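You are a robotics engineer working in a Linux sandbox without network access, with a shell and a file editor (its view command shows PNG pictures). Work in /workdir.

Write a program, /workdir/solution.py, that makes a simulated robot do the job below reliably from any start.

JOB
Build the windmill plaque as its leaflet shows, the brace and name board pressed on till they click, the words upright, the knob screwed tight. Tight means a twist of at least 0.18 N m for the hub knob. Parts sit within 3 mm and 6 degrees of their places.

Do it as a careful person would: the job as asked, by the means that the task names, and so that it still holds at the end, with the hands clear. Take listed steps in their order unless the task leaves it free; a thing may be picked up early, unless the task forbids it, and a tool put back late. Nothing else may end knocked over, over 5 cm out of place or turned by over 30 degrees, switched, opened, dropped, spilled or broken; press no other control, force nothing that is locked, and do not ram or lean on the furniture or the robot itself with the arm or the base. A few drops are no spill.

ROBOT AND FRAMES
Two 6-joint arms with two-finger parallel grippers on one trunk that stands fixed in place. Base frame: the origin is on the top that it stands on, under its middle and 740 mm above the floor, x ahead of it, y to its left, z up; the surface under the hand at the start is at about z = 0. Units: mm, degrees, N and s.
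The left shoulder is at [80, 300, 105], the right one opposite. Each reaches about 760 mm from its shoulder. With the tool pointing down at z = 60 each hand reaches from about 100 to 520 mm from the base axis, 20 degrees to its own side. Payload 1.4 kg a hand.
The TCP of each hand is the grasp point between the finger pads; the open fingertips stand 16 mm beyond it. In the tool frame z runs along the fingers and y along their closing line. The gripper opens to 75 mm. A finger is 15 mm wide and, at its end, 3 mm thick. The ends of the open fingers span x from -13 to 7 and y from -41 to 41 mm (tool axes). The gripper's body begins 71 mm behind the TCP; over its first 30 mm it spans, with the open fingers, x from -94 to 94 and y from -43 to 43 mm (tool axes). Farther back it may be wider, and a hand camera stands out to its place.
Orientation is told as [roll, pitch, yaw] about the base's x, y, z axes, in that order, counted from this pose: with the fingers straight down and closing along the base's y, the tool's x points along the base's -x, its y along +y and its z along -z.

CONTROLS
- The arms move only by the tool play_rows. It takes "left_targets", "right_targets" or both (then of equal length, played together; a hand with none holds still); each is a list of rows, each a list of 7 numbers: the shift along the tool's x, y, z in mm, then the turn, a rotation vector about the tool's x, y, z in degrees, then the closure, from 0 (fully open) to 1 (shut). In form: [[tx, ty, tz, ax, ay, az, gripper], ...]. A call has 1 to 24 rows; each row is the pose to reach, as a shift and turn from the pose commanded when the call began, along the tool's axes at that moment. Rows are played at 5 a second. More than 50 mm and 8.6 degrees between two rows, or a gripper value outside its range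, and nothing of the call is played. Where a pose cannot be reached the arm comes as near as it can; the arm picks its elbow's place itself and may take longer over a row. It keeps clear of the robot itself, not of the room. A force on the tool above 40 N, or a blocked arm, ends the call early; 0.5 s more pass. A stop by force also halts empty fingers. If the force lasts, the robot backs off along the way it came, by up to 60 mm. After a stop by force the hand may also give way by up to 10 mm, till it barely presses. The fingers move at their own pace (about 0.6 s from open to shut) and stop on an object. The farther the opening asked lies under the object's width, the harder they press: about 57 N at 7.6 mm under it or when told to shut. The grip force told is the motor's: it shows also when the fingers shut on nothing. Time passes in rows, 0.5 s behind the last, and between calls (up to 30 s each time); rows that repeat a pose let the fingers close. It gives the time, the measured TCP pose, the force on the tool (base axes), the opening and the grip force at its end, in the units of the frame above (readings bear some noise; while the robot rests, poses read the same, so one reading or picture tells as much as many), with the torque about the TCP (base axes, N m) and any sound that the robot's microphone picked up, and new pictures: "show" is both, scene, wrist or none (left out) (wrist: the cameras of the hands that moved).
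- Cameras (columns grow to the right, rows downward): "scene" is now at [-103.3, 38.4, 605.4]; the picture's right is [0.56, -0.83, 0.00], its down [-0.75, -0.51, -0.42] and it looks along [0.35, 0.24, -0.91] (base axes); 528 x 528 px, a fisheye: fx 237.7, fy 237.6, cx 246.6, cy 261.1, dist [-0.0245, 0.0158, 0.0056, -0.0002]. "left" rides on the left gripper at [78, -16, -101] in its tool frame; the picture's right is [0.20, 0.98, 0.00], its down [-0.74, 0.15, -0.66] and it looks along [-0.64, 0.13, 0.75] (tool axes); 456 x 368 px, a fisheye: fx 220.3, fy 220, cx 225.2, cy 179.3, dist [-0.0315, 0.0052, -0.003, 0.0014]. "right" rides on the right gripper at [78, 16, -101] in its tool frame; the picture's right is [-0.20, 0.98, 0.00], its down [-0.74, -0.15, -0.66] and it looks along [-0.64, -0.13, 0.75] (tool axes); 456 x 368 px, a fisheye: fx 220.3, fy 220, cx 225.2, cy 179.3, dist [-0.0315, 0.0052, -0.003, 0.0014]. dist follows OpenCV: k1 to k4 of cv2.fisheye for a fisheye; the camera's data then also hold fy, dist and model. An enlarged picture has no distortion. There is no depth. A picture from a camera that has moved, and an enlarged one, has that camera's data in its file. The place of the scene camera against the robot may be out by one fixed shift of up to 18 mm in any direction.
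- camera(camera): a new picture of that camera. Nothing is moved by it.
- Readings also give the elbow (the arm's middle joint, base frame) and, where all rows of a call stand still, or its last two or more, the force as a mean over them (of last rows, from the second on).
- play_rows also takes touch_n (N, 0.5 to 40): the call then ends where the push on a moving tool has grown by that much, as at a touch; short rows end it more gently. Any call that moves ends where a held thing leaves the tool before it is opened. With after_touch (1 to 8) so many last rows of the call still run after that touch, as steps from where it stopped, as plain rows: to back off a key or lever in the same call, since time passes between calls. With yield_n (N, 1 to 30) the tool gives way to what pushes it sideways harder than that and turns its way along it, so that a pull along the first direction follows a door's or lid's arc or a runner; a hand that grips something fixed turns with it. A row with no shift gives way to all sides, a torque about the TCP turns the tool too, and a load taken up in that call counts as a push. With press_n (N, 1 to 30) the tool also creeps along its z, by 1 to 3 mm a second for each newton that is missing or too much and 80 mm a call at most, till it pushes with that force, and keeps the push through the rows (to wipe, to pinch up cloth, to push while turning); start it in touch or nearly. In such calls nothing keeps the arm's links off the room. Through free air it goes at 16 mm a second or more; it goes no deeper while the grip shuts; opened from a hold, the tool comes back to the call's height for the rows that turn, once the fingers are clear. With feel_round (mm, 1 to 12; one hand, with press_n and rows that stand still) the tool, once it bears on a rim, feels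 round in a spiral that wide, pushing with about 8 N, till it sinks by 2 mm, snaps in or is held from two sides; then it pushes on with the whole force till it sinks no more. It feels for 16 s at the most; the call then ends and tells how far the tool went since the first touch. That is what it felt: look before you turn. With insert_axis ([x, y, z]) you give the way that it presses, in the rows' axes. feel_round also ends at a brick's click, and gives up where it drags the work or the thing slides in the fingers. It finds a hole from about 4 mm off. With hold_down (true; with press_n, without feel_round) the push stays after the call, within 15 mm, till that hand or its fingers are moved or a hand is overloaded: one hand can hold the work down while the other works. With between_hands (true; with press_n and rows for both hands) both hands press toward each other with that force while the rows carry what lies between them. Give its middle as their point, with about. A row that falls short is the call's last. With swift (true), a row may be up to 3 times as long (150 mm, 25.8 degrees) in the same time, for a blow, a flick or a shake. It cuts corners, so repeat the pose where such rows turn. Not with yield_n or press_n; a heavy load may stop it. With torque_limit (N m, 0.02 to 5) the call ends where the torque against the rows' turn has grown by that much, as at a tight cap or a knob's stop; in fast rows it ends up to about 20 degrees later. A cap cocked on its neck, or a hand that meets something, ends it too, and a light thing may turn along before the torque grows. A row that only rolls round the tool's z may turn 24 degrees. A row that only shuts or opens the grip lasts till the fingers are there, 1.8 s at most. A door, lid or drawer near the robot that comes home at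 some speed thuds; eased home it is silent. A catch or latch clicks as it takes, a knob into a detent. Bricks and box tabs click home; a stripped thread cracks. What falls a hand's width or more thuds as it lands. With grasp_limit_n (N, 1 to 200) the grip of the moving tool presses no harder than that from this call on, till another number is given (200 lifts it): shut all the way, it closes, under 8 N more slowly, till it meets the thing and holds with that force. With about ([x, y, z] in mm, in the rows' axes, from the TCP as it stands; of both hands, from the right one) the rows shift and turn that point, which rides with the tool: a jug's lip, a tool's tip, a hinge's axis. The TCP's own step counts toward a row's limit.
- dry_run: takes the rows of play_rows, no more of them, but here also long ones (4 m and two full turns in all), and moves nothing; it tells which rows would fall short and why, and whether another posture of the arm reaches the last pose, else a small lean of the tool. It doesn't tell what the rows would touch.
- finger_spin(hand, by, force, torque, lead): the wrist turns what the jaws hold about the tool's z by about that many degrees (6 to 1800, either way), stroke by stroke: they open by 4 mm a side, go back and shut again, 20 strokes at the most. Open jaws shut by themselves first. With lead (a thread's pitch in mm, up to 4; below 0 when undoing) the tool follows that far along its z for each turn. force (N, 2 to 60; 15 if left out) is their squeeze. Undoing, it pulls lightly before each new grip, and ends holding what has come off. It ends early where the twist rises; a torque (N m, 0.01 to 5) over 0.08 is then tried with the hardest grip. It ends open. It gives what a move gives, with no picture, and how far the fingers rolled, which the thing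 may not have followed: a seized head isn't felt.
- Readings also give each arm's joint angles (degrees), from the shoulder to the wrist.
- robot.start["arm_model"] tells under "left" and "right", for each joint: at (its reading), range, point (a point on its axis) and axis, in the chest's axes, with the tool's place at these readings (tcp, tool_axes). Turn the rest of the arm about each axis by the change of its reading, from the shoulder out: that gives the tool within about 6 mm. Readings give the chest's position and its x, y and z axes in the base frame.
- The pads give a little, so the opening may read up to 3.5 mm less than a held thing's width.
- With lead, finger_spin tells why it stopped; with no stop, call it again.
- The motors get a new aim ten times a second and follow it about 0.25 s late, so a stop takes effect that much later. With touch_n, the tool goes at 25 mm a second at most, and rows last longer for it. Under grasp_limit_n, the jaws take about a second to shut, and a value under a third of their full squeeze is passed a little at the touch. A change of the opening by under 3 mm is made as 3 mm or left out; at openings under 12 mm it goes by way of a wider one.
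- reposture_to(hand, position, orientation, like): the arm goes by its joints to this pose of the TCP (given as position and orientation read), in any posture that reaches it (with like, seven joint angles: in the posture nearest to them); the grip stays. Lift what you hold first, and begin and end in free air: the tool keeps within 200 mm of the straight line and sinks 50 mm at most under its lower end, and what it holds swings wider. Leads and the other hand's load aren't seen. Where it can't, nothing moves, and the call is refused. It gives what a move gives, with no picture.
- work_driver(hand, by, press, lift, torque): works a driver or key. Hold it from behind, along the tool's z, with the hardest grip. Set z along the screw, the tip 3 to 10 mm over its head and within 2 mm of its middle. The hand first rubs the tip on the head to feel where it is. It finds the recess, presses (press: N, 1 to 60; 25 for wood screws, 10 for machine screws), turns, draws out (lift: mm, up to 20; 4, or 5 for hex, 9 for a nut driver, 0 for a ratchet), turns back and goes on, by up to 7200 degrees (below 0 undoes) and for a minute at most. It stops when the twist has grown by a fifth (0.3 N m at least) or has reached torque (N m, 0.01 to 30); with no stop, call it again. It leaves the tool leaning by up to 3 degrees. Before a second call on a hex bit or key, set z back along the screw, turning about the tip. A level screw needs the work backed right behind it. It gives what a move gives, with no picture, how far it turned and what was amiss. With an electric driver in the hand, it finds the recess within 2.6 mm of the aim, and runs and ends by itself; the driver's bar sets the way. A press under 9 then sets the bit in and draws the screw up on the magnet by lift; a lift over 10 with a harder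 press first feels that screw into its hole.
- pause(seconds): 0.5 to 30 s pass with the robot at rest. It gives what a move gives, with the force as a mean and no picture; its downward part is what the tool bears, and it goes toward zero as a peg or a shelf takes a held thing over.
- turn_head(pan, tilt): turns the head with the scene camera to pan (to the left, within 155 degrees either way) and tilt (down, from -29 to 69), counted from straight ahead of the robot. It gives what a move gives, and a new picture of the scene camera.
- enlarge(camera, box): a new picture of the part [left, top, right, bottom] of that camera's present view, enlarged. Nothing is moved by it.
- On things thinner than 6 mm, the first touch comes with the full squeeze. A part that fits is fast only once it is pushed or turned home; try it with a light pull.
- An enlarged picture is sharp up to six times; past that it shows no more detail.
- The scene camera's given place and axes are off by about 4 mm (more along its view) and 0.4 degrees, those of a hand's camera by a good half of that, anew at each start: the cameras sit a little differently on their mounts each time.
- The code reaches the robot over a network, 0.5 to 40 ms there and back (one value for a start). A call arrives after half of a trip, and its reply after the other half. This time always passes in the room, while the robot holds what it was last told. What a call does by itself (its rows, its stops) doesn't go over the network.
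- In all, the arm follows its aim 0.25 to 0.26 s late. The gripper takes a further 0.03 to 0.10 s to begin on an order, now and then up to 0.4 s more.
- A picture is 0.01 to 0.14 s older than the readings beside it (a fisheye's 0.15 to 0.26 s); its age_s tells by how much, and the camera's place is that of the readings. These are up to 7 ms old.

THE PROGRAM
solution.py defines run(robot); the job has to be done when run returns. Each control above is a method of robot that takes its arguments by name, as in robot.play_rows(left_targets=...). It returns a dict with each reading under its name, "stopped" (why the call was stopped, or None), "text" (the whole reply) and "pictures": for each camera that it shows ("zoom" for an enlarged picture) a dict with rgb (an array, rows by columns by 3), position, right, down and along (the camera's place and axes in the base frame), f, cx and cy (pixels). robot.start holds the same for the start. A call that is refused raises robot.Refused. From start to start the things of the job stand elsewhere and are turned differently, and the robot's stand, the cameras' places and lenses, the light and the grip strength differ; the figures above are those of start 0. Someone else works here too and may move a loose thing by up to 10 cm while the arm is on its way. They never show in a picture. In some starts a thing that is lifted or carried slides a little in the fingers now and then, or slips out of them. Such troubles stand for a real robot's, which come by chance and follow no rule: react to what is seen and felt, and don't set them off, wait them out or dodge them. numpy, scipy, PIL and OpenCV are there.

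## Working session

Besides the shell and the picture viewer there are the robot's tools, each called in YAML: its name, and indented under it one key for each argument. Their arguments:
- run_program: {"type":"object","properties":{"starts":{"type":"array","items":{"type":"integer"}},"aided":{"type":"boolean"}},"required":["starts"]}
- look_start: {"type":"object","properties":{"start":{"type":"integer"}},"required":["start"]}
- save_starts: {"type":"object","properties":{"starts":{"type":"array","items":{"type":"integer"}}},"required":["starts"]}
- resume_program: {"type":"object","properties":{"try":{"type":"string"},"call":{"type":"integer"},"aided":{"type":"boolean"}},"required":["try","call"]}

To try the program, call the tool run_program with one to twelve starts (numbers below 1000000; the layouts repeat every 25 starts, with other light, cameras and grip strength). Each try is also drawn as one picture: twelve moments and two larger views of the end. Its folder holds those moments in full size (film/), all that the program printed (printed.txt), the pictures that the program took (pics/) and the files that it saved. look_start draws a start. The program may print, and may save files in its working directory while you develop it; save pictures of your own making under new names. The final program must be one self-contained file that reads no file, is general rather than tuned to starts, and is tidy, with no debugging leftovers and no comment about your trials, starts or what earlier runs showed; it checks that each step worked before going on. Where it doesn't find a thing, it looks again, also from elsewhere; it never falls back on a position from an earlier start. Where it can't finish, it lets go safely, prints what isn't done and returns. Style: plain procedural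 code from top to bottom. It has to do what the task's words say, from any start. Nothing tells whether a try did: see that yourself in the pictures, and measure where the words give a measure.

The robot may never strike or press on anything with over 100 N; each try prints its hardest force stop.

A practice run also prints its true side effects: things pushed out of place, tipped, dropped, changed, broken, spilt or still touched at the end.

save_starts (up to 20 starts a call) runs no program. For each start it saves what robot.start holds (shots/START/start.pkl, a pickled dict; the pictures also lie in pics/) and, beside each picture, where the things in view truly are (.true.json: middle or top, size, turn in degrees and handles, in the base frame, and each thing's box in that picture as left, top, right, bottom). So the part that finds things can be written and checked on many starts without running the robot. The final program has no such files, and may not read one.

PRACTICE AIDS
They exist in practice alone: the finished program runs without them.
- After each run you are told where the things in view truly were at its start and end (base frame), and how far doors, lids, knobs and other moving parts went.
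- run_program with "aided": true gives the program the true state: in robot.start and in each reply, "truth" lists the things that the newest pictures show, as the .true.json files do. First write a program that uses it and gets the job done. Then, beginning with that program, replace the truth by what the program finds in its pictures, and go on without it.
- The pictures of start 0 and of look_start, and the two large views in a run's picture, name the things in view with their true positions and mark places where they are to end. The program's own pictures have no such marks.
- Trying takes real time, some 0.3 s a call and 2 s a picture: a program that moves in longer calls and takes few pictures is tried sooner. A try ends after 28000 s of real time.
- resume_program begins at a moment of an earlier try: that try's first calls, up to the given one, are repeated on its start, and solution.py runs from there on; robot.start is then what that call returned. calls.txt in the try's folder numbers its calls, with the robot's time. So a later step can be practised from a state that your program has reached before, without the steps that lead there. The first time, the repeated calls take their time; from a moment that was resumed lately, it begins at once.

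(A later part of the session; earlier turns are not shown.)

```bash
cd /workdir; wc -l dev/src/*; cat dev/src/40_arm.py dev/src/60_move.py
```

```text
    24 dev/src/00_head.py
    75 dev/src/05_dbg.py
    67 dev/src/10_pose.py
   123 dev/src/20_solids.py
   110 dev/src/25_kit.py
   150 dev/src/30_cam.py
   162 dev/src/35_fit.py
   150 dev/src/40_arm.py
   191 dev/src/50_look.py
   200 dev/src/55_find.py
   219 dev/src/60_move.py
   241 dev/src/65_plan.py
   322 dev/src/70_hand.py
   418 dev/src/80_task.py
    12 dev/src/99_dbg.py
  2464 total
# ---------------------------------------------------------------- the arms' geometry

HANDS = ("left", "right")
SIDE = {"left": 1.0, "right": -1.0}
OTHER = {"left": "right", "right": "left"}
DOWN = np.diag([-1.0, 1.0, -1.0, 1.0])
# With the upper arm upright and the tool down: a point on each joint's axis, the axis, and the tool.
JOINT_POINTS = np.array([[60, 0, 64], [80, 0, 105], [80, 0, 369], [325, 0, 429], [325, 0, 355], [325, 0, 320]], float)
JOINT_AXES = np.array([[0, 0, -1], [0, 1, 0], [0, 1, 0], [0, 1, 0], [1, 0, 0], [0, 0, 1]], float)
JOINT_ZERO = np.array([0, 0, 90, 90, 90, 0], float)
JOINT_LOW = np.array([-148, -88, 2, -88, 2, -118], float)
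JOINT_HIGH = np.array([173, 118, 175, 88, 178, 118], float)
TOOL_ZERO = shift(281.0, 0.0, 188.7) @ DOWN


def chain(hand, joints):
    """The joints' points and axes, and the tool's pose, at these joint angles."""
    mirror = np.array([SIDE[hand], 1.0, SIDE[hand]])
    pose = shift(0.0, 300.0 * SIDE[hand], 0.0)
    points, axes = [], []
    for point, axis, angle in zip(JOINT_POINTS, JOINT_AXES * mirror, joints - JOINT_ZERO):
        points.append(carry(pose, point))
        axes.append(pose[:3, :3] @ axis)
        pose = pose @ shift(*point) @ turn(*(axis * angle)) @ shift(*-point)
    return np.array(points), np.array(axes), pose @ TOOL_ZERO


def joints_for(hand, tool):
    """The elbow-up joint angles for a tool pose, or None where it is too far away."""
    side = SIDE[hand]
    wrist = carry(tool, [-44.0, 0.0, -166.3]) - [60.0, 300.0 * side, 105.0]
    swing = math.atan2(wrist[1], wrist[0])
    local = turn(z=-math.degrees(swing))[:3, :3] @ tool[:3, :3] @ DOWN[:3, :3]
    pitch = math.atan2(local[0, 2], local[2, 2])
    sway = -math.asin(np.clip(local[1, 2], -1, 1))
    roll = math.atan2(local[1, 0], local[1, 1])
    out = math.hypot(wrist[0], wrist[1]) - 20.0 + 74.0 * math.sin(pitch)
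    rise = wrist[2] + 74.0 * math.cos(pitch)
    upper, fore, crook = 264.0, math.hypot(245.0, 60.0), math.atan2(60.0, 245.0)
    span = math.hypot(out, rise)
    if not 40.0 < span < upper + fore:
        return None
    shoulder = math.atan2(out, rise) - math.acos((upper ** 2 + span ** 2 - fore ** 2) / (2 * upper * span))
    elbow = math.acos((span ** 2 - upper ** 2 - fore ** 2) / (2 * upper * fore)) + crook - math.pi / 2
    return JOINT_ZERO + np.degrees([-side * swing, shoulder, elbow, pitch - shoulder - elbow, side * sway, side * roll])


# An arm's error: six joint offsets, the shift and the tilt of its base, and a nudge that holds only near one pose.
ERROR_SIZES = np.array([2.2] * 6 + [12.0, 12.0, 1.5, 0.15, 0.15] + [1.2] * 3 + [0.3] * 3)
LOCAL = slice(11, 17)


def base_error(error):
    return shift(*error[6:9]) @ turn(*error[9:11])


def tool_at(arm, joints, error=None):
    """Where the tool truly is at these joint readings."""
    error = arm["error"] if error is None else error
    return nudged(base_error(error) @ chain(arm["hand"], joints + error[:6])[2], error[LOCAL])


def readings_for(arm, tool):
    """The joint readings at which the tool truly has this pose, or None."""
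    error = arm["error"]
    joints = joints_for(arm["hand"], inv(base_error(error)) @ nudged(tool, -error[LOCAL]))
    return None if joints is None else joints - error[:6]


def told_tool(reading, hand):
    pose = shift(*reading[hand + "_position"])
    pose[:3, :3] = Rotation.from_euler("xyz", reading[hand + "_orientation"], degrees=True).as_matrix()
    return pose @ DOWN


def joints_now(cell, hand):
    joints = joints_for(hand, told_tool(cell["reading"], hand))
    return np.delete(np.array(cell["reading"][hand + "_joint angles"], float), 2) if joints is None else joints


def tool_now(cell, hand):
    return tool_at(cell["arms"][hand], joints_now(cell, hand))


def width_now(cell, hand):
    return cell["reading"][hand + "_width"]


# A finger's cross sections in the tool's axes: z, the span in x, and the thickness.
FINGER = [(-52.0, -51.7, 5.6, 23.9), (-13.0, -29.2, 5.3, 7.7), (16.0, -8.3, 4.5, 2.9)]
FINGERTIP = np.array([-1.9, 0.0, 16.0])
FULL_OPENING = 75.0


def finger_pieces(width, sections):
    pieces = []
    for side in (1, -1):
        rings = [at_height(rectangle(x0, x1, *sorted([side * (width / 2 + 0.36), side * (width / 2 + thickness)])), z)
                 for z, x0, x1, thickness in sections]
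        pieces += [loft(pair, "black") for pair in zip(rings, rings[1:])]
    return pieces


def fingers_body(width):
    """The fingers, with only those edges that show as their outline."""
    pieces = finger_pieces(width, FINGER)
    for piece in pieces:
        piece["edges"] = piece["edges"][piece["edges"][:, :2, 2].max(axis=1) > FINGER[0][0]]
    body = shape(pieces)
    body["sharp"][:] = False
    return body


def gripper_body(width):
    return shape([*finger_pieces(width, [(-75.0, -60.0, 8.0, 26.0), *FINGER]),
                  prism(rectangle(-95, 20, -50, 50), -200.0, -64.0, "black")])


def gripper_points(width):
    """Points all over the lower side of the hand, in the tool's axes."""
    z = np.array([16, 11, 5, -3, -13, -26, -39, -52.0])
    x0, x1, thickness = (np.interp(z, *np.array(FINGER).T[[0, i]]) for i in (1, 2, 3))
    fingers = [np.c_[x0 + share * (x1 - x0), side * (width / 2 + outer * thickness), z]
               for share in (0, 0.25, 0.5, 0.75, 1) for side in (1, -1) for outer in (0, 1)]
    body = itertools.product(np.linspace(-94, 94, 9), (-43, -15, 15, 43), (-71, -120))
    return np.vstack([*fingers, list(body), at_height(circle(50, -44, sides=8), -200)])


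def stand_pieces(cell):
    """The arms' feet and the pole of the scene camera."""
    x, y = np.mean([arm["error"][6:8] for arm in cell["arms"].values()], axis=0)
    pieces = [lathe([(44, 0), (44, 55)], "black", x + 8, y, 12), rod([x + 8, y, 50], [x - 120, y, 500], 24)]
    for foot in (y + 300, y - 300):
        pieces += [prism(rectangle(x + 25, x + 95, foot - 100, foot + 100), 0.0, 8.0, "black"),
                   lathe([(48, 0), (48, 140)], "black", x + 62, foot, 12)]
    return pieces


def arm_pieces(cell, hand, joints):
    arm = cell["arms"][hand]
    points, _, tool = chain(hand, joints + arm["error"][:6])
    points, tool = carry(base_error(arm["error"]), points), base_error(arm["error"]) @ tool
    crook = points[2] + 60 * unit(np.cross(points[3] - points[2], np.cross(UP, points[3] - points[0])))
    return [rod(points[1], points[2], 45), rod(points[2], crook, 50), rod(crook, points[3], 45),
            rod(points[3], points[4], 45), rod(points[4], carry(tool, [-44, 0, -100]), 45),
            prism(rectangle(-95, 100, -62, 62), -125.0, -50.0, "black", tool),
            *[prism(rectangle(-45, 6, y - 15, y + 15), -50.0, 16.0, "black", tool)
              for y in np.array([1, -1]) * (width_now(cell, hand) / 2 + 10)]]


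# ---------------------------------------------------------------- moving

def rows_for(arm, poses):
    rows = [[*gap(np.eye(4), inv(arm["aim"]) @ pose).tolist(), arm["closure"]] for pose in poses]
    return {arm["hand"] + "_targets": rows}


def short_rows(reply, hand):
    """The numbers of the rows that fell short, or that would."""
    listed = re.search(hand + r" hand (?:out of reach|would fall short).*?row ([\d, ]+)", reply["text"])
    return [int(number) for number in re.findall(r"\d+", listed[1])] if listed else []


def play(cell, hand, poses, trust=math.inf, **options):
    """Plays poses as the readings should tell them.

    The arm trails its command: what the readings miss the last pose by is made up for in later moves, as far as it
    is trusted to be no touch. With no trust, a touch is expected and a stop is no trouble.
    """
    arm, goal = cell["arms"][hand], poses[-1]
    travelled = np.linalg.norm(gap(arm["aim"], goal) * [1, 1, 1, 3, 3, 3])
    for _ in range(len(poses) // 20 + 6):
        reply = act(cell, "play_rows", **rows_for(arm, poses[:20]), **options)
        short = short_rows(reply, hand)
        arm["aim"] = told_tool(reply, hand) if reply["stopped"] or short else poses[:20][-1]
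        if reply["stopped"]:
            note("stopped", reply["stopped"], reply[hand + "_force"])  # dbg
            if trust:
                raise Trouble(f"the {hand} arm was stopped")
            return reply
        if short: note("short", hand, short, len(poses), re.search("out of reach.*", reply["text"])[0][50:150])  # dbg
        poses = poses[short[0] if short else 20:]
        if not poses:
            break
        poses[:1] = line(arm["aim"], poses[0], 35.0)
    miss = gap(arm["aim"], told_tool(reply, hand))
    size = np.linalg.norm(miss[:3]) + 1e-6
    arm["aim"] = nudged(arm["aim"], miss * min(1.0, trust / size, 1.0 if size > 3 else 0.35 + travelled / 120))
    note("lag", hand, miss, len(poses))  # dbg
    if (short or poses) and trust and math.dist(arm["aim"][:3, 3], goal[:3, 3]) > 25:
        raise Trouble(f"the {hand} arm does not reach")
    return reply


def told_for(arm, tool):
    joints = None if tool is None else readings_for(arm, tool)
    if joints is None:
        raise Trouble(f"the {arm['hand']} arm does not reach")
    return chain(arm["hand"], joints)[2]


def line(start, end, stride):
    step = gap(start, end)
    count = math.ceil(max(np.linalg.norm(step[:3]) / stride, np.linalg.norm(step[3:]) / 5, 1))
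    return [nudged(start, step * (i + 1) / count) for i in range(count)]


def glide(cell, hand, tool, stride=15.0, trust=math.inf, **options):
    """Moves the tool straight to a true pose."""
    arm = cell["arms"][hand]
    poses = line(arm["aim"], told_for(arm, tool), stride)
    return play(cell, hand, poses + poses[-1:], trust, **options)


def settle(cell, hand, tool, within=1.2):
    """Glides to a pose near other things, and again till the readings agree."""
    for _ in range(4):
        glide(cell, hand, tool, 8.0, 0.8)
        miss = np.linalg.norm(gap(tool_now(cell, hand), tool) * [1, 1, 0.6, 1, 1, 1])
        if miss < within:
            return
    if miss > 4:
        raise Trouble(f"the {hand} arm does not get there")


def set_fingers(cell, hand, opening):
    arm = cell["arms"][hand]
    arm["closure"] = float(np.clip(1 - opening / FULL_OPENING, 0, 1))
    play(cell, hand, [arm["aim"]] * 3, 0.0)


def joint_room(arm, joints):
    """How far each joint is from its limits, as read and in truth; a stretched arm's wrist has the least room."""
    error = arm["error"][:6].copy()
    error[3] = max(0.0, error[1:4].sum()) * np.interp(joints[2], [35, 70], [2.0, 1.0])
    return np.minimum(JOINT_HIGH - joints - np.maximum(error, 0), joints - JOINT_LOW + np.minimum(error, 0))


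def reachable(arm, tool, margin=0.0):
    """The joint readings for a true pose, if they keep this margin to their limits."""
    joints = readings_for(arm, tool)
    return joints if joints is not None and joint_room(arm, joints).min() > margin else None


def radial(hand, point):
    return unit((np.asarray(point) - [60.0, 300.0 * SIDE[hand], 0.0]) * [1, 1, 0])


def leaning_out(arm, tool, most=45):
    """The pose itself, or else the nearest one within reach that points farther out; None if there is none."""
    way = radial(arm["hand"], tool[:3, 3])
    for angle in range(0, most + 1, 3):
        pose = nudged(tool, angle * np.r_[-0.7 * way, np.cross(way, UP)])
        if reachable(arm, pose, 2.0) is not None:
            return pose
    return None


def obstacles(cell, hand, but=()):
    """All solids (body, pose) that the hand may meet: first the stand, then the other arm, then the things."""
    robot = stand_pieces(cell), arm_pieces(cell, OTHER[hand], resting_joints(OTHER[hand]))
    things = [cell["plaque"], cell["leaflet"], *cell["mounted"], *cell["loose"]]
    return [*[(shape(pieces), np.eye(4)) for pieces in robot],
            *[(item["body"], item["pose"]) for item in things if not any(item is other for other in but)]]


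def clearance(cell, points, solids, most=30.0):
    """How near points come to the solids, and to the border of the room that is known to be free."""
    low, high = surroundings(cell)
    border = min((points[:, 1] - low[1]).min() + 50, (high[0] - points[:, 0]).min() + 90)
    return min(border, *[distance(points, body, pose, most) for body, pose in solids])


def swept_points(cell, hand, joints):
    """Points all over the hand, its load and the elbow at these joint readings."""
    arm = cell["arms"][hand]
    points = gripper_points(max(width_now(cell, hand), FULL_OPENING * (1 - arm["closure"])))
    if arm["load"]:
        points = np.vstack([points, carry(arm["grip"], SKIN[arm["load"]])])
    elbow = carry(base_error(arm["error"]), chain(hand, joints + arm["error"][:6])[0][2])
    return np.vstack([carry(tool_at(arm, joints), points), elbow + at_height(circle(75, sides=8), 0)])


def joint_path(hand, stops, stride=30.0):
    """Joint angles along straight lines between the stops, at most a row apart."""
    path = [stops[0]]
    for start, end in zip(stops, stops[1:]):
        poses = [chain(hand, joints)[2] for joints in np.linspace(start, end, 7)]
        steps = np.array([gap(*pair) for pair in zip(poses, poses[1:])])
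        longest = (np.linalg.norm(steps.reshape(-1, 2, 3), axis=2) / [stride, 6]).max()
        path += list(np.linspace(start, end, math.ceil(6 * longest + 0.01) + 1)[1:])
    return path


def route(cell, hand, start, end):
    """The stops of the lowest path between two sets of joint readings that keeps clear of everything.

    It may come about as near to the stand as its ends are.
    """
    arm, (stand, *solids) = cell["arms"][hand], obstacles(cell, hand)
    leeway = 10 - min(distance(swept_points(cell, hand, joints), *stand, 10.0) for joints in (start, end))

    def room(joints):
        points = swept_points(cell, hand, joints)
        return min(clearance(cell, points, solids, 18.0), distance(points, *stand, 18.0) + leeway,
                   (points[:, 2] - ground(cell, points)).min() - 12)

    def raised(joints, height, pull):
        tool = tool_at(arm, joints)
        way = radial(hand, tool[:3, 3])
        radius = (tool[:2, 3] - [60.0, 300.0 * SIDE[hand]]) @ way[:2]
        pose = leaning_out(arm, shift(*height * UP + pull * (260 - radius) * way) @ tool)
        return joints if pose is None else readings_for(arm, pose)

    wanted = np.clip(min(room(start), room(end)) - 1, 6.0, 15.0)
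    rise = tool_at(arm, end)[2, 3] - tool_at(arm, start)[2, 3]
    routes = []
    for height, pull in ((None, 0), (0, 0), (25, 0), (50, 0), (80, 0), (50, 1), (110, 0), (110, 1)):
        across = [start, end]
        if height is not None:
            heights = height + max(rise, 0), height + max(-rise, 0)
            across = [raised(start, heights[0], 0), raised(start, heights[0], pull),
                      raised(end, heights[1], pull), raised(end, heights[1], 0)]
        routes.append((min(room(joints) for joints in joint_path(hand, across, 18.0)), [start, *across, end]))
        if routes[-1][0] >= wanted:
            break
    least, stops = max(routes, key=lambda entry: entry[0])
    note("route", hand, len(routes), least, wanted)  # dbg
    if least < 2:
        raise Trouble(f"the {hand} arm has no free way")
    return stops


def follow(cell, hand, stops):
    stops = [stops[0]] + [end for start, end in zip(stops, stops[1:]) if np.abs(end - start).max() > 0.01]
    poses = [chain(hand, joints)[2] for joints in joint_path(hand, stops)]
    play(cell, hand, poses[1:] + poses[-1:] * 2)


def joints_aimed_at(cell, hand):
    joints = joints_for(hand, cell["arms"][hand]["aim"])
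    return joints_now(cell, hand) if joints is None else joints


def travel(cell, hand, tool):
    """Takes the tool to a true pose, over what is in between; the other arm makes room first."""
    rest(cell, OTHER[hand])
    arm = cell["arms"][hand]
    end = None if tool is None else reachable(arm, tool)
    if end is None:
        raise Trouble(f"the {hand} arm does not reach")
    arm["resting"] = False
    follow(cell, hand, route(cell, hand, joints_aimed_at(cell, hand), end))


def resting_joints(hand):
    swing = 15.0 if hand == "left" else -10.0
    tool = shift(60.0, 300.0 * SIDE[hand], 160.0) @ turn(z=swing) @ shift(195.0) @ turn(y=-4) @ DOWN
    return joints_for(hand, tool)


def rest(cell, hand):
    arm = cell["arms"][hand]
    if not arm["resting"]:
        stops = joints_aimed_at(cell, hand), resting_joints(hand)
        follow(cell, hand, route(cell, hand, *stops) if "plaque" in cell else stops)
        arm["resting"] = True
```

```bash
cd /workdir; cat dev/src/65_plan.py
```

```text
# ---------------------------------------------------------------- planning grips
#
# A grip is the pose of a part in the tool's axes.

# For each kind: its width, the fingertips' height over its bottom, and the (x, heading, cost) of each hold on it.
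ROUND = [(0.0, yaw, 0.0) for yaw in range(0, 360, 30)]
SAIL_HOLDS = [(-22.0, 0.0, 0.0), (-15.0, 180.0, 3.0)]
HOLDS = {"leg": (14.0, 2.0, [(-30.0, 0.0, 0.0), (-30.0, 180.0, 3.0), (15.0, 0.0, 8.0), (15.0, 180.0, 8.0)]),
         "brace": (14.0, 2.0, [(0.0, 0.0, 0.0), (0.0, 180.0, 0.0)]),
         "name board": (28.0, 2.0, [(0.0, 0.0, 0.0), (0.0, 180.0, 0.0)]),
         "wheel": (55.0, 6.5, [(0.0, yaw + 22.5, 0.0) for yaw in range(0, 360, 45)]),
         "red sail": (10.0, 2.0, SAIL_HOLDS), "silver sail": (10.0, 2.0, SAIL_HOLDS),
         "cover": (56.0, 2.0, ROUND), "knob": (28.0, 7.0, ROUND)}
HOVER = 50.0
GAPE = 12.0


def grips_for(kind):
    """All (cost, grip): the tool may slant about the fingers' closing line, and lean a little across it."""
    width, height, places = HOLDS[kind]
    fingertip = FINGERTIP * [kind != "knob", 1, 1]
    opened = np.vstack([gripper_points(width + extra) for extra in (7, 14)])
    grips = []
    for (x, yaw, cost), slant, tip in itertools.product(places, (0, 12, -12, 24, -24, 32, -32), (0, 7, -7)):
        lift = 6.4 * abs(math.sin(math.radians(slant))) + (width / 2 + 8) * abs(math.sin(math.radians(tip)))
        tool = shift(x, 0, height + lift) @ turn(z=yaw) @ DOWN @ turn(y=slant) @ turn(x=tip) @ shift(*-fingertip)
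        room = distance(carry(tool, opened), BODY[kind], np.eye(4))
        if room > 0.9:
            grips.append((cost + slant ** 2 / 60 + 3.0 * abs(tip) + 4 * max(0.0, 2.5 - room), inv(tool)))
    return sorted(grips, key=lambda entry: entry[0])


GRIPS = {kind: grips_for(kind) for kind in PARTS}


def upright_grips(part):
    """More (cost, grip) for a bar or a sail that has rolled over an edge: the fingers stand more upright than it."""
    roll = math.degrees(math.asin(part["pose"][2, 1]))
    if PERIOD[part["kind"]] < 180 or abs(roll) < 12:
        return []
    middle = shift(z=BAR_HEIGHT / 2)
    return [(cost + 15 + 15 * share, grip @ middle @ turn(x=share * roll) @ inv(middle))
            for share in (0.5, 0.75, 1.0) for cost, grip in GRIPS[part["kind"]] if abs(grip[1, 2]) < 0.01]


def off_the_ground(cell, tool, opening):
    """The pose, raised as far as the fingers need."""
    points = carry(tool, gripper_points(opening))
    return shift(z=max(0.0, (ground(cell, points) + 1.0 - points[:, 2]).max())) @ tool


def over(arm, tool, height=HOVER):
    """The pose from which the tool comes down to this one."""
    return leaning_out(arm, shift(*height * unit(UP - tool[:3, 2])) @ tool, 24)


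def effort(arm, tools):
    """What it costs to bring the tool to these poses: more near the joints' limits and with the arm stretched."""
    joints = []
    for tool in tools:
        joints.append(reachable(arm, tool, 2.5))
        if joints[-1] is None:
            return math.inf
    margins = np.min([joint_room(arm, each) for each in joints], axis=0)
    stretch = max(0.0, 50 - min(each[2] for each in joints))
    return (np.maximum(12 - margins, 0) ** 2).sum() / 8 + (stretch / 8) ** 2 + abs(joints[0][5]) / 60


def lifting_effort(arm, tool):
    return effort(arm, [tool, shift(z=20) @ tool])


def permitted(cell, hand, tool, *on_the_way):
    """Whether the robot lets the tool go to a pose; it keeps its fingers, as they stand, well clear of its body."""
    if tool[0, 3] > 270:
        return True
    arm, other = cell["arms"][hand], cell["arms"][OTHER[hand]]
    told = told_for(arm, tool)
    key = hand, round(width_now(cell, hand) / 5), *np.rint(gap(DOWN, told) / 3)
    if key not in cell["permits"]:
        between = np.linspace(joints_aimed_at(cell, hand), readings_for(arm, tool), 5)[1:-1]
        poses = [chain(hand, joints)[2] for joints in between] + [told_for(arm, pose) for pose in on_the_way]
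        poses += [shift(-4, y, -2) @ told for y in (3, -3)]
        aside = [chain(OTHER[hand], resting_joints(OTHER[hand]))[2]] * len(poses)
        reply = act(cell, "dry_run", **rows_for(arm, poses), **rows_for(other, aside))
        note("dry", hand, tool[:3, 3], reply["text"][:150])  # dbg
        cell["permits"][key] = max(short_rows(reply, hand), default=0) <= len(between)
    return cell["permits"][key]


def crowding(cell, hand, kind, tool, solids):
    """What it costs that the opened hand comes near other things on its last way down."""
    above = over(cell["arms"][hand], tool)
    if above is None:
        return math.inf
    opening = HOLDS[kind][0] + GAPE
    points, shut = gripper_points(opening), gripper_points(HOLDS[kind][0])
    fingers = np.vstack([points[points[:, 2] > -20], shut[shut[:, 2] > -20]])
    rest_of_hand = points[points[:, 2] <= -20]
    poses = [tool, *line(tool, above, 17.0)]
    near = clearance(cell, np.vstack([carry(pose, fingers) for pose in poses]), solids, 8.0)
    bulk = np.vstack([carry(pose, rest_of_hand) for pose in poses])
    screw = carry(cell["plaque"]["pose"], [[HUB_X, 0.0, SCREW_TOP]])
    tips = carry(tool, fingers)
    near = min(near, clearance(cell, bulk, solids[1:], 14.0) - 6, distance(screw, gripper_body(opening), tool) - 3,
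               (bulk[:, 2] - ground(cell, bulk)).min() - 10)
    sunk = max(0.0, (ground(cell, tips) + 1.0 - tips[:, 2]).max())
    if near < -1 or sunk > 5 or not permitted(cell, hand, tool, above):
        return math.inf
    return max(0.0, 4 - near) ** 2 + 2 * sunk


def picking_costs(cell, hand, part, grips=None):
    """What each grip on a lying part costs; one that has failed before costs more."""
    costs = []
    for cost, grip in grips or GRIPS[part["kind"]]:
        tool = part["pose"] @ inv(grip)
        cost += sum(2 + 15 * (np.linalg.norm(gap(failed, tool)) < 11) for failed in cell["failed"][hand])
        costs.append(cost + effort(cell["arms"][hand], [tool]))
    return np.array(costs)


def mounting_costs(cell, hand, kind, seat, wanted):
    """What each of the wanted grips costs at a seat; the knob needs room to be turned."""
    pose = cell["plaque"]["pose"] @ seat
    poses = [pose, shift(z=LEAD[kind] + 8) @ pose]
    if kind == "knob":
        poses += [shift(z=THREAD) @ pose @ turn(z=share * FIRST_STROKE) for share in (0.5, 1.0)]
    return np.array([effort(cell["arms"][hand], (pose @ inv(grip) for pose in poses)) if want else math.inf
                     for want, (_, grip) in zip(wanted, GRIPS[kind])])


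def cheapest(cell, kind, options, limit=math.inf):
    """The cheapest of the options (cost, hand, grip's number, poses of the part, details) once crowding counts."""
    best = limit, None
    for option in sorted(options, key=lambda option: option[0]):
        cost, hand, number, stays = option[:4]
        if cost >= best[0]:
            break
        for pose, solids in stays:
            cost += crowding(cell, hand, kind, pose @ inv(GRIPS[kind][number][1]), solids) if cost < best[0] else 0
        if cost < best[0]:
            best = cost, option
    return best


def direct_plan(cell, part, seats):
    """(cost, hand, grip, seat) for the best way to take a part straight to one of the seats."""
    kind, options = part["kind"], []
    for hand in HANDS:
        solids = obstacles(cell, hand, [part])
        costs = picking_costs(cell, hand, part)
        for seat in seats:
            stays = [(part["pose"], solids), (cell["plaque"]["pose"] @ seat, solids)]
            total = costs + mounting_costs(cell, hand, kind, seat, np.isfinite(costs))
            options += [(cost, hand, number, stays, seat) for number, cost in enumerate(total)]
    cost, option = cheapest(cell, kind, options)
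    return (cost, option[1], GRIPS[kind][option[2]][1], option[4]) if option else (math.inf, None, None, None)


def free_spots(cell, part):
    """(cost, pose) of the level poses in which the part could be put down with room around it, the best first.

    The best are on the mat between the arms, where the cameras have shown that nothing lies.
    """
    kind, (stand, _, plaque, *solids), spots = part["kind"], obstacles(cell, "left", [part]), []
    low, middle = surroundings(cell)[0], cell["plaque"]["pose"][1, 3] / 4
    unseen_there = cv2.blur(np.minimum(sum(cell["unseen"].values()), 1.0), (25, 25))
    for x, y in itertools.product(range(100, 490, 30), range(-540, 541, 30)):
        z = float(ground(cell, np.array([x, y, 0.0])))
        cost = math.hypot(x - 220, y - middle) / 40
        if z == PLAQUE_TOP:
            spots.append((cost + 6 + 20 * (PAINT[kind] == "white"), shift(x, y, z), (FITTINGS, plaque[1])))
        elif z == MAT_TOP or abs(y) <= 360:
            cost += 2 * (z < 1) + 6 * sample(unseen_there, np.array([[[y, x] - low[::-1]]]) / 3).item()
            spots.append((cost, shift(x, y, z), plaque))
    for number, (cost, spot, fixtures) in enumerate(sorted(spots, key=lambda entry: entry[0])):
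        for yaw in range(15 * (number % 2), 360 if PERIOD[kind] > 90 else 16, 30):
            pose = spot @ turn(z=yaw)
            if (not on_a_step(cell, kind, pose, 14.0)
                    and clearance(cell, carry(pose, SKIN[kind]), [stand, fixtures, *solids], 20.0) > 16):
                yield cost, pose


def relay_plan(cell, part, seats):
    """(cost, hand, grip, spot) for the best way to put a part where a hand can take it on to one of the seats."""
    kind, grips = part["kind"], GRIPS[part["kind"]] + upright_grips(part)
    own = np.array([cost for cost, _ in GRIPS[kind]])
    picks, places = [], []
    for hand in HANDS:
        solids, found = obstacles(cell, hand, [part]), []
        first = picking_costs(cell, hand, part, grips)
        for number in np.argsort(first)[:np.isfinite(first).sum()]:
            grip = grips[number][1]
            cost = first[number] + crowding(cell, hand, kind, part["pose"] @ inv(grip), solids)
            found += [(cost, hand, grip)] * math.isfinite(cost)
            if len(found) == 6:
                break
        picks += found
        last = own + np.min([mounting_costs(cell, hand, kind, seat, own < 30) for seat in seats], axis=0)
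        places += [(last[number], hand, GRIPS[kind][number][1]) for number in np.argsort(last)[:8]]
    picks, places = (sorted(entries, key=lambda entry: entry[0])[:8] for entries in (picks, places))
    best = math.inf, None, None, None
    for spot_cost, pose in free_spots(cell, part) if picks else ():
        if spot_cost + picks[0][0] + places[0][0] + 3 >= best[0]:
            break
        chosen = [min(((cost + lifting_effort(cell["arms"][hand], pose @ inv(grip)), hand, grip)
                       for cost, hand, grip in entries), key=lambda entry: entry[0]) for entries in (picks, places)]
        cost = spot_cost + chosen[0][0] + chosen[1][0]
        for _, hand, grip in chosen:
            if cost < best[0]:
                cost += spot_crowding(cell, hand, part, pose, grip)
        if cost < best[0]:
            best = cost, chosen[0][1], chosen[0][2], pose
    return best


def spot_crowding(cell, hand, part, spot, grip):
    tool = off_the_ground(cell, spot @ inv(grip), HOLDS[part["kind"]][0] + GAPE)
    return crowding(cell, hand, part["kind"], tool, obstacles(cell, hand, [part]))


def turning_plan(cell, part, angles):
    """(hand, grip, angle) for turning a part on the hub; the fewer strokes of that angle it takes, the better."""
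    kind, options = part["kind"], []
    for hand in HANDS:
        solids = obstacles(cell, hand, [part])
        for number, cost in enumerate(picking_costs(cell, hand, part)):
            strain = 0.0
            for angle in angles if math.isfinite(cost) else ():
                turned = part["pose"] @ turn(z=angle)
                strain = max(strain, lifting_effort(cell["arms"][hand], turned @ inv(GRIPS[kind][number][1])))
                stays = [(part["pose"], solids), (turned, solids)]
                options.append((cost + strain + 2400 / abs(angle), hand, number, stays, angle))
    _, option = cheapest(cell, kind, options)
    if option is None:
        raise Trouble(f"no hand can turn the {kind}")
    note("turning", kind, _, option[1], option[4], lean(GRIPS[kind][option[2]][1] @ DOWN))  # dbg
    return option[1], GRIPS[kind][option[2]][1], option[4]
```

```bash
cd /workdir; cat dev/src/70_hand.py
```

```text
# ---------------------------------------------------------------- handling parts

def lookout(cell, hand, target, roll=0):
    """A pose from which the hand's camera has a free view of a point on the table, or None.

    With the hand rolled, the camera looks from the side.
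    """
    arm, way = cell["arms"][hand], radial(hand, target)
    facing = shift(*target) @ turn(z=math.degrees(math.atan2(way[1], way[0])))
    solids = obstacles(cell, hand)
    for yaw, away, pitch in itertools.product((roll, 0), (150, 200, 260), (0, 10, 20, 30, 45)):
        tool = facing @ turn(y=-pitch) @ shift(z=away) @ turn(z=yaw) @ DOWN
        if tool[2, 3] > 130 and (joints := reachable(arm, tool, 3.0)) is not None:
            if clearance(cell, swept_points(cell, hand, joints), solids) > 25 and permitted(cell, hand, tool):
                return tool
    return None


def go_and_see(cell, target, roll=0):
    """Takes the nearer hand that can to where it sees a point on the table; gives that hand, or None."""
    for hand in HANDS if target[1] > 0 else HANDS[::-1]:
        tool = lookout(cell, hand, target, roll)
        if tool is not None:
            travel(cell, hand, tool)
            return hand
    return None


def survey(cell):
    """Looks over the table with the scene camera, the arms drawn back."""
    for hand in HANDS:
        rest(cell, hand)
    if "mat" not in cell:
        find_mat(cell, scene_shot(cell, [330.0, 0.0]))
    middle = cell["mat"]["pose"][:3, 3]
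    shot = scene_shot(cell, middle)
    wide = shot["pics"][0]
    for y in (0, -330, 330):
        shot["pics"].append(close_up(cell, "scene", wide, [middle + [-70, y, 0]], 105))
    tiles = shot["pics"][1:]
    shot["pics"] = shot["pics"][:2]
    fit(shot, [thing("rim", cell["mat"]["pose"], FIXED, MAT_RIM)], rough=[shot, shot])
    if cell["lost"]:
        find_plaque(cell, shot)
    for tile in tiles:
        notice(cell, shot, {**tile, "pose": shot["pose"]})


def get_bearings(cell, hand):
    """Finds the camera's place on the hand, and the arm's error."""
    target = cell["plaque"]["pose"][:3, 3]
    for pull in (0, 60, 120, 180, 240):
        tool = lookout(cell, hand, target - pull * radial(hand, target))
        if tool is not None:
            break
    cell["arms"][hand]["closure"] = 0.0
    travel(cell, hand, tool)
    watch_plaque(cell)
    shot = wrist_shot(cell, hand)
    mount = cell["arms"][hand]["mount"]
    tips = carry(shot["pose"] @ inv(mount), [[0, -42, 16], [0, 42, 16], [-30, 0, -20]])
    shot["pics"].append(close_up(cell, hand, shot["pics"][0], tips))
    find_fingers(cell, shot)
    shot = look(cell, hand)
    cell["arms"][hand]["knows its way"] = True
    notice(cell, shot, shot["pics"][0])


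def hunt(cell, kind):
    """Looks at the places that are unseen or unexplained, from several sides, till a part of this kind is found."""
    unseen_by = cell["unseen"]
    points = surroundings(cell)[0] + 3.0 * np.moveaxis(np.indices(unseen_by[PAINT[kind]].shape), 0, 2)
    floor = ground(cell, np.dstack([points, 0 * points[..., 0]]))
    for roll, least in ((0, 0.4), (75, 0.04), (-75, 0.4)):
        weights = np.select([floor == MAT_TOP, floor < MAT_TOP], [1.0, 0.3], 0.5 * (PAINT[kind] != "white"))
        for _ in range(30):
            if any(part["kind"] == kind for part in cell["loose"]):
                return
            interest = cv2.GaussianBlur((unseen_by[PAINT[kind]] + 0.05 * sum(unseen_by.values())) * weights, (0, 0), 14)
            if interest.max() < least:
                break
            target = points[np.unravel_index(interest.argmax(), interest.shape)]
            note("hunt", kind, roll, target, float(interest.max()))  # dbg
            weights[np.linalg.norm(points - target, axis=2) < 85] = 0.0
            if hand := go_and_see(cell, np.r_[target, MAT_TOP], roll):
                shot = look(cell, hand)
                notice(cell, shot, shot["pics"][0])
    unseen_by[PAINT[kind]][:] = 1.0
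    survey(cell)
    raise Trouble(f"no {kind} is to be found")


def ends_shown(shot, part):
    """How plainly a part ends where it should; a bar that has slid along its length still fits its long sides."""
    pic = shot["pics"][-1]
    edge = outline(pic, part["body"], part["pose"], shot["blockers"], 2.0)
    ends = edge["rim"] & (np.abs(unit(edge["across"]) @ part["pose"][:3, 0]) > 0.4)
    return likeness(pic, edge, 3)[ends].max(axis=1).mean() if ends.sum() > 15 else 1.0


def holes_shown(shot, part):
    """How plainly a leg's holes show where they should be."""
    pic = shot["pics"][-1]
    edge = outline(pic, part["body"], part["pose"], shot["blockers"], 2.0)
    holes = edge["paint"] == "hole"
    return np.minimum(contrast(pic, edge, 2)[holes].max(axis=1), 8.0).sum() / 8 / max(holes.sum(), 1)


def square_shown(shot, part):
    """How much the wheel's boss differs from its own colour just where its square hole should be."""
    pic = shot["pics"][-1]
    grid = np.mgrid[-13:13:0.3, -13:13:0.3].reshape(2, -1).T
    points = carry(part["pose"], at_height(grid, BOSS_TOP))
    radius = np.where(unseen(pic, points, shot["blockers"]), 0.0, np.linalg.norm(grid, axis=1))
    colours = sample(pic["rgb"], project(pic, points)[None])[0]
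    face, ring = (11 < radius) & (radius < 12.7), (7.5 < radius) & (radius < 10.2)
    if face.sum() < 50:
        return 0.0
    own = np.median(colours[face], axis=0)
    difference = np.minimum(np.linalg.norm(colours[ring] - own, axis=1), 0.6 * np.linalg.norm(own))
    return likeness_of(np.abs(grid[ring]).max(axis=1) < 7.35, difference)


def words_shown(shot, part):
    """How like its words the name board's face is."""
    pic = shot["pics"][-1]
    ink = np.array([[letter == "#" for letter in row] for row in WORDS])
    y, x = np.mgrid[6:-7:-2, -52.25:52:1.5]
    points = carry(part["pose"], at_height(np.c_[x.ravel(), y.ravel()], BAR_HEIGHT))
    shown = ~unseen(pic, points, shot["blockers"])
    colours = sample(cv2.GaussianBlur(pic["rgb"], (0, 0), 1.0), project(pic, points[shown])[None])[0] + 5
    return likeness_of(ink.ravel()[shown], colours[:, 1] / colours[:, 0])


def likeness_of(first, second):
    return np.corrcoef(first, second)[0, 1] if len(first) > 50 and first.std() * second.std() > 0 else 0.0


FACING = {"leg": holes_shown, "wheel": square_shown, "name board": words_shown}


def set_facing(shot, part):
    """Tells which way round a part lies where its outline does not; gives how sure that is."""
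    kind = part["kind"]
    if kind not in FACING:
        return 1.0
    other = {**part, "pose": part["pose"] @ turn(z=PERIOD[kind])}
    lead = part.get("facing", 0.0) + FACING[kind](shot, part) - FACING[kind](shot, other)
    note("facing", kind, FACING[kind](shot, part), FACING[kind](shot, other))  # dbg
    if lead < 0:
        part["pose"] = other["pose"]
    part["facing"] = abs(lead)
    return part["facing"]


def suspect(cell, place, radius):
    """Marks the table around a place as worth a look."""
    row, column = (np.asarray(place[:2]) - surroundings(cell)[0]) / 3
    for interest in cell["unseen"].values():
        cv2.circle(interest, (round(column), round(row)), round(radius / 3), 5.0, -1)


def examine(cell, hand, part):
    """Looks closely at a part. Gives its pose as the hand has to go for it; raises Trouble if it is not there."""
    shot = look(cell, hand, corners_of(part))
    keep("examine", cell, shot, part)  # dbg
    kind, before, others = part["kind"], part["pose"], [cell["plaque"], *cell["mounted"]]
    rough = before
    if "examined" not in part:
        notice(cell, shot, shot["pics"][0])
        near = [other for other in cell["loose"]
                if other["kind"] == kind and math.dist(other["pose"][:3, 3], before[:3, 3]) < 25]
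        strike(cell, part, *near[:1])
        cell["loose"].append(part)
        rough = near[0]["pose"] if near else before
    if "examined" not in part or on_a_step(cell, kind, rough):
        part.update(fit_lying(cell, shot, kind, rough, others))
    floor = ground(cell, carry(part["pose"], SKIN[kind])).max()
    if lean(part["pose"]) < 2 and abs(part["pose"][2, 3] - floor) < 2.5:
        part.update(pose=level(part["pose"], floor), spread=spread(2, 2, 0.15, 0.1, 0.1, 2))
    else:
        part["spread"] = spread(2, 2, 1.5, 3, 3, 2)
    seen = {**shot, "pics": [dict(pic) for pic in shot["pics"]]}
    fit(seen, [part], others, [part])
    note("examined", kind, part["pose"][:3, 3], heading(part["pose"]), lean(part["pose"]), part["seen"], part["match"], gap(shot["pose"], seen["pose"]))  # dbg
    note("ends", kind, ends_shown(seen, part))  # dbg
    if not sure(part, 0.5) or ends_shown(seen, part) < 0.3:
        strike(cell, part)
        suspect(cell, before[:3, 3], 130)
        notice(cell, shot, shot["pics"][0])
        raise Trouble(f"the {kind} is not where it was seen")
    set_facing(seen, part)
    part["examined"] = True
    return shot["pose"] @ inv(seen["pose"]) @ part["pose"]


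def see_load(cell, hand, shot):
    """Finds how the part sits in the fingers: as it was taken, or else slid and turned between the pads."""
    keep("see_load", cell, shot)  # dbg
    arm = cell["arms"][hand]
    kind, tool = arm["load"], shot["pose"] @ inv(arm["mount"])
    view = {**shot, "spread": FIXED, "blockers": shot["blockers"][:-1]}
    pads, pose, trials = tool @ shift(*FINGERTIP - 5 * UP), tool @ arm["first grip"], []
    for doubt in (spread(0.7, 0.5, 0.5, 1.0, 1.2, 1.0), spread(6, 1, 4, 5, 9, 3)):
        trials.append(thing(kind, pose, spread_about(pads, doubt, pose)))
        fit(view, trials[-1:], [cell["plaque"], *cell["mounted"]], trials[-1:])
        if sure(trials[-1], 0.8):
            break
    load = max(trials, key=lambda trial: trial["match"] + 0.12 * (trial is trials[0]))
    note("load", kind, [(t["seen"], round(t["match"], 2)) for t in trials], gap(arm["first grip"], inv(tool) @ load["pose"]))  # dbg
    if trials[0]["seen"] < 30 and not sure(trials[0], 0.7):
        return
    if not sure(load, 0.4):
        raise Trouble(f"the {kind} does not sit in the fingers")
    arm["grip"] = inv(tool) @ load["pose"]
    if load is not trials[0]:
        arm["first grip"] = arm["grip"]


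def holds(cell, hand, kind):
    return -6 < width_now(cell, hand) - HOLDS[kind][0] < 4


def check_held(cell, hand, kind=None):
    kind = kind or cell["arms"][hand]["load"]
    if not holds(cell, hand, kind):
        raise Trouble(f"the {kind} is not in the {hand} hand")


def squeeze(cell, hand, kind, grip):
    """Shuts the fingers on a part. One that stood askew turns flat against the pads, as far as the opening tells."""
    set_fingers(cell, hand, 0.0)
    askew = math.degrees(math.asin(grip[1, 2]))
    left = np.clip(10 * (width_now(cell, hand) - HOLDS[kind][0] + 0.8), 0, abs(askew))
    pads, axis = shift(*FINGERTIP - 4 * UP), unit(np.cross([0, 1, 0], grip[:3, 2]))
    arm = cell["arms"][hand]
    arm["load"] = kind
    arm["grip"] = arm["first grip"] = pads @ turn(*(askew - math.copysign(left, askew)) * axis) @ inv(pads) @ grip
    check_held(cell, hand)


def pick(cell, hand, part, grip):
    """Takes a part that has been examined, and lifts it a little."""
    arm, kind = cell["arms"][hand], part["kind"]
    glide(cell, hand, over(arm, part["pose"] @ inv(grip), 25.0))
    before = part["pose"]
    tool = examine(cell, hand, part) @ inv(grip)
    if np.linalg.norm(gap(before, part["pose"])[3:]) > 9 or part.get("facing", 1.0) < 0.25:
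        raise Trouble(f"it is not sure how the {kind} lies")
    tool = off_the_ground(cell, tool, width_now(cell, hand))
    settle(cell, hand, over(arm, tool, 15.0), 2.0)
    settle(cell, hand, tool, 1.5)
    pose = examine(cell, hand, part)
    offset = gap(grip, inv(tool_now(cell, hand)) @ pose)
    if np.linalg.norm(offset[:3]) > 2.5:
        settle(cell, hand, off_the_ground(cell, pose @ inv(grip), width_now(cell, hand)), 1.5)
        pose = examine(cell, hand, part)
        offset = gap(grip, inv(tool_now(cell, hand)) @ pose)
    strike(cell, part)
    squeeze(cell, hand, kind, nudged(grip, offset * [1, 0, 1, 0, 1, kind == "wheel"]))
    note("picked", kind, offset, width_now(cell, hand), grip[1, 2], arm["grip"][1, 2])  # dbg
    glide(cell, hand, leaning_out(arm, shift(z=35) @ tool), 10.0)
    check_held(cell, hand)


def let_go(cell, hand, kind):
    """Eases off, opens the fingers a little and draws them back."""
    arm, tool = cell["arms"][hand], tool_now(cell, hand)
    glide(cell, hand, tool, trust=0.0)
    set_fingers(cell, hand, HOLDS[kind][0] + GAPE)
    glide(cell, hand, over(arm, tool, 22.0), 8.0)
    glide(cell, hand, over(arm, tool))


def spot_for_load(cell, hand, planned):
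    """A free spot where the hand can put its load down: the planned one, if that will do."""
    arm, part, best = cell["arms"][hand], {"kind": cell["arms"][hand]["load"]}, (math.inf, None)
    for cost, spot in itertools.chain([(-15.0, spot) for spot in planned], free_spots(cell, part)):
        if cost + 15 >= best[0]:
            break
        cost += lifting_effort(arm, spot @ inv(arm["grip"]))
        if cost < best[0]:
            cost += spot_crowding(cell, hand, part, spot, arm["grip"])
        if cost < best[0]:
            best = cost, spot
    if best[1] is None:
        raise Trouble(f"there is no room to put the {arm['load']} down")
    return best[1]


def put_down(cell, hand, *planned):
    arm, kind = cell["arms"][hand], cell["arms"][hand]["load"]
    spot = spot_for_load(cell, hand, planned)
    note("put down", kind, spot[:3, 3], heading(spot), any(spot is other for other in planned))  # dbg
    travel(cell, hand, over(arm, spot @ inv(arm["grip"]), 30.0))
    check_held(cell, hand)
    with contextlib.suppress(Trouble):
        see_load(cell, hand, look(cell, hand))
    tool = off_the_ground(cell, spot @ inv(arm["grip"]), HOLDS[kind][0] + GAPE)
    with contextlib.suppress(Trouble):
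        settle(cell, hand, shift(z=8) @ tool, 2.0)
    glide(cell, hand, shift(z=-1.0) @ tool, 5.0, 0.0)
    cell["loose"].append({**thing(kind, spot, LYING), "merit": 0.0, "sharp": 0.0, "relayed": True})
    arm["load"] = None
    let_go(cell, hand, kind)


def recover(cell, hand):
    """After trouble: draws the hand up, with what it still holds."""
    arm = cell["arms"][hand]
    tool = tool_now(cell, hand)
    if arm["load"] and not holds(cell, hand, arm["load"]):
        suspect(cell, tool[:3, 3], 150)
        arm["load"] = None
    if arm["resting"]:
        return
    if not arm["load"]:
        set_fingers(cell, hand, max(width_now(cell, hand) + 10, FULL_OPENING * (1 - arm["closure"])))
    rise = np.clip(ground(cell, tool[:3, 3]) + 110 - tool[2, 3], 0, 60)
    glide(cell, hand, leaning_out(arm, shift(z=rise) @ tool), 10.0)
```

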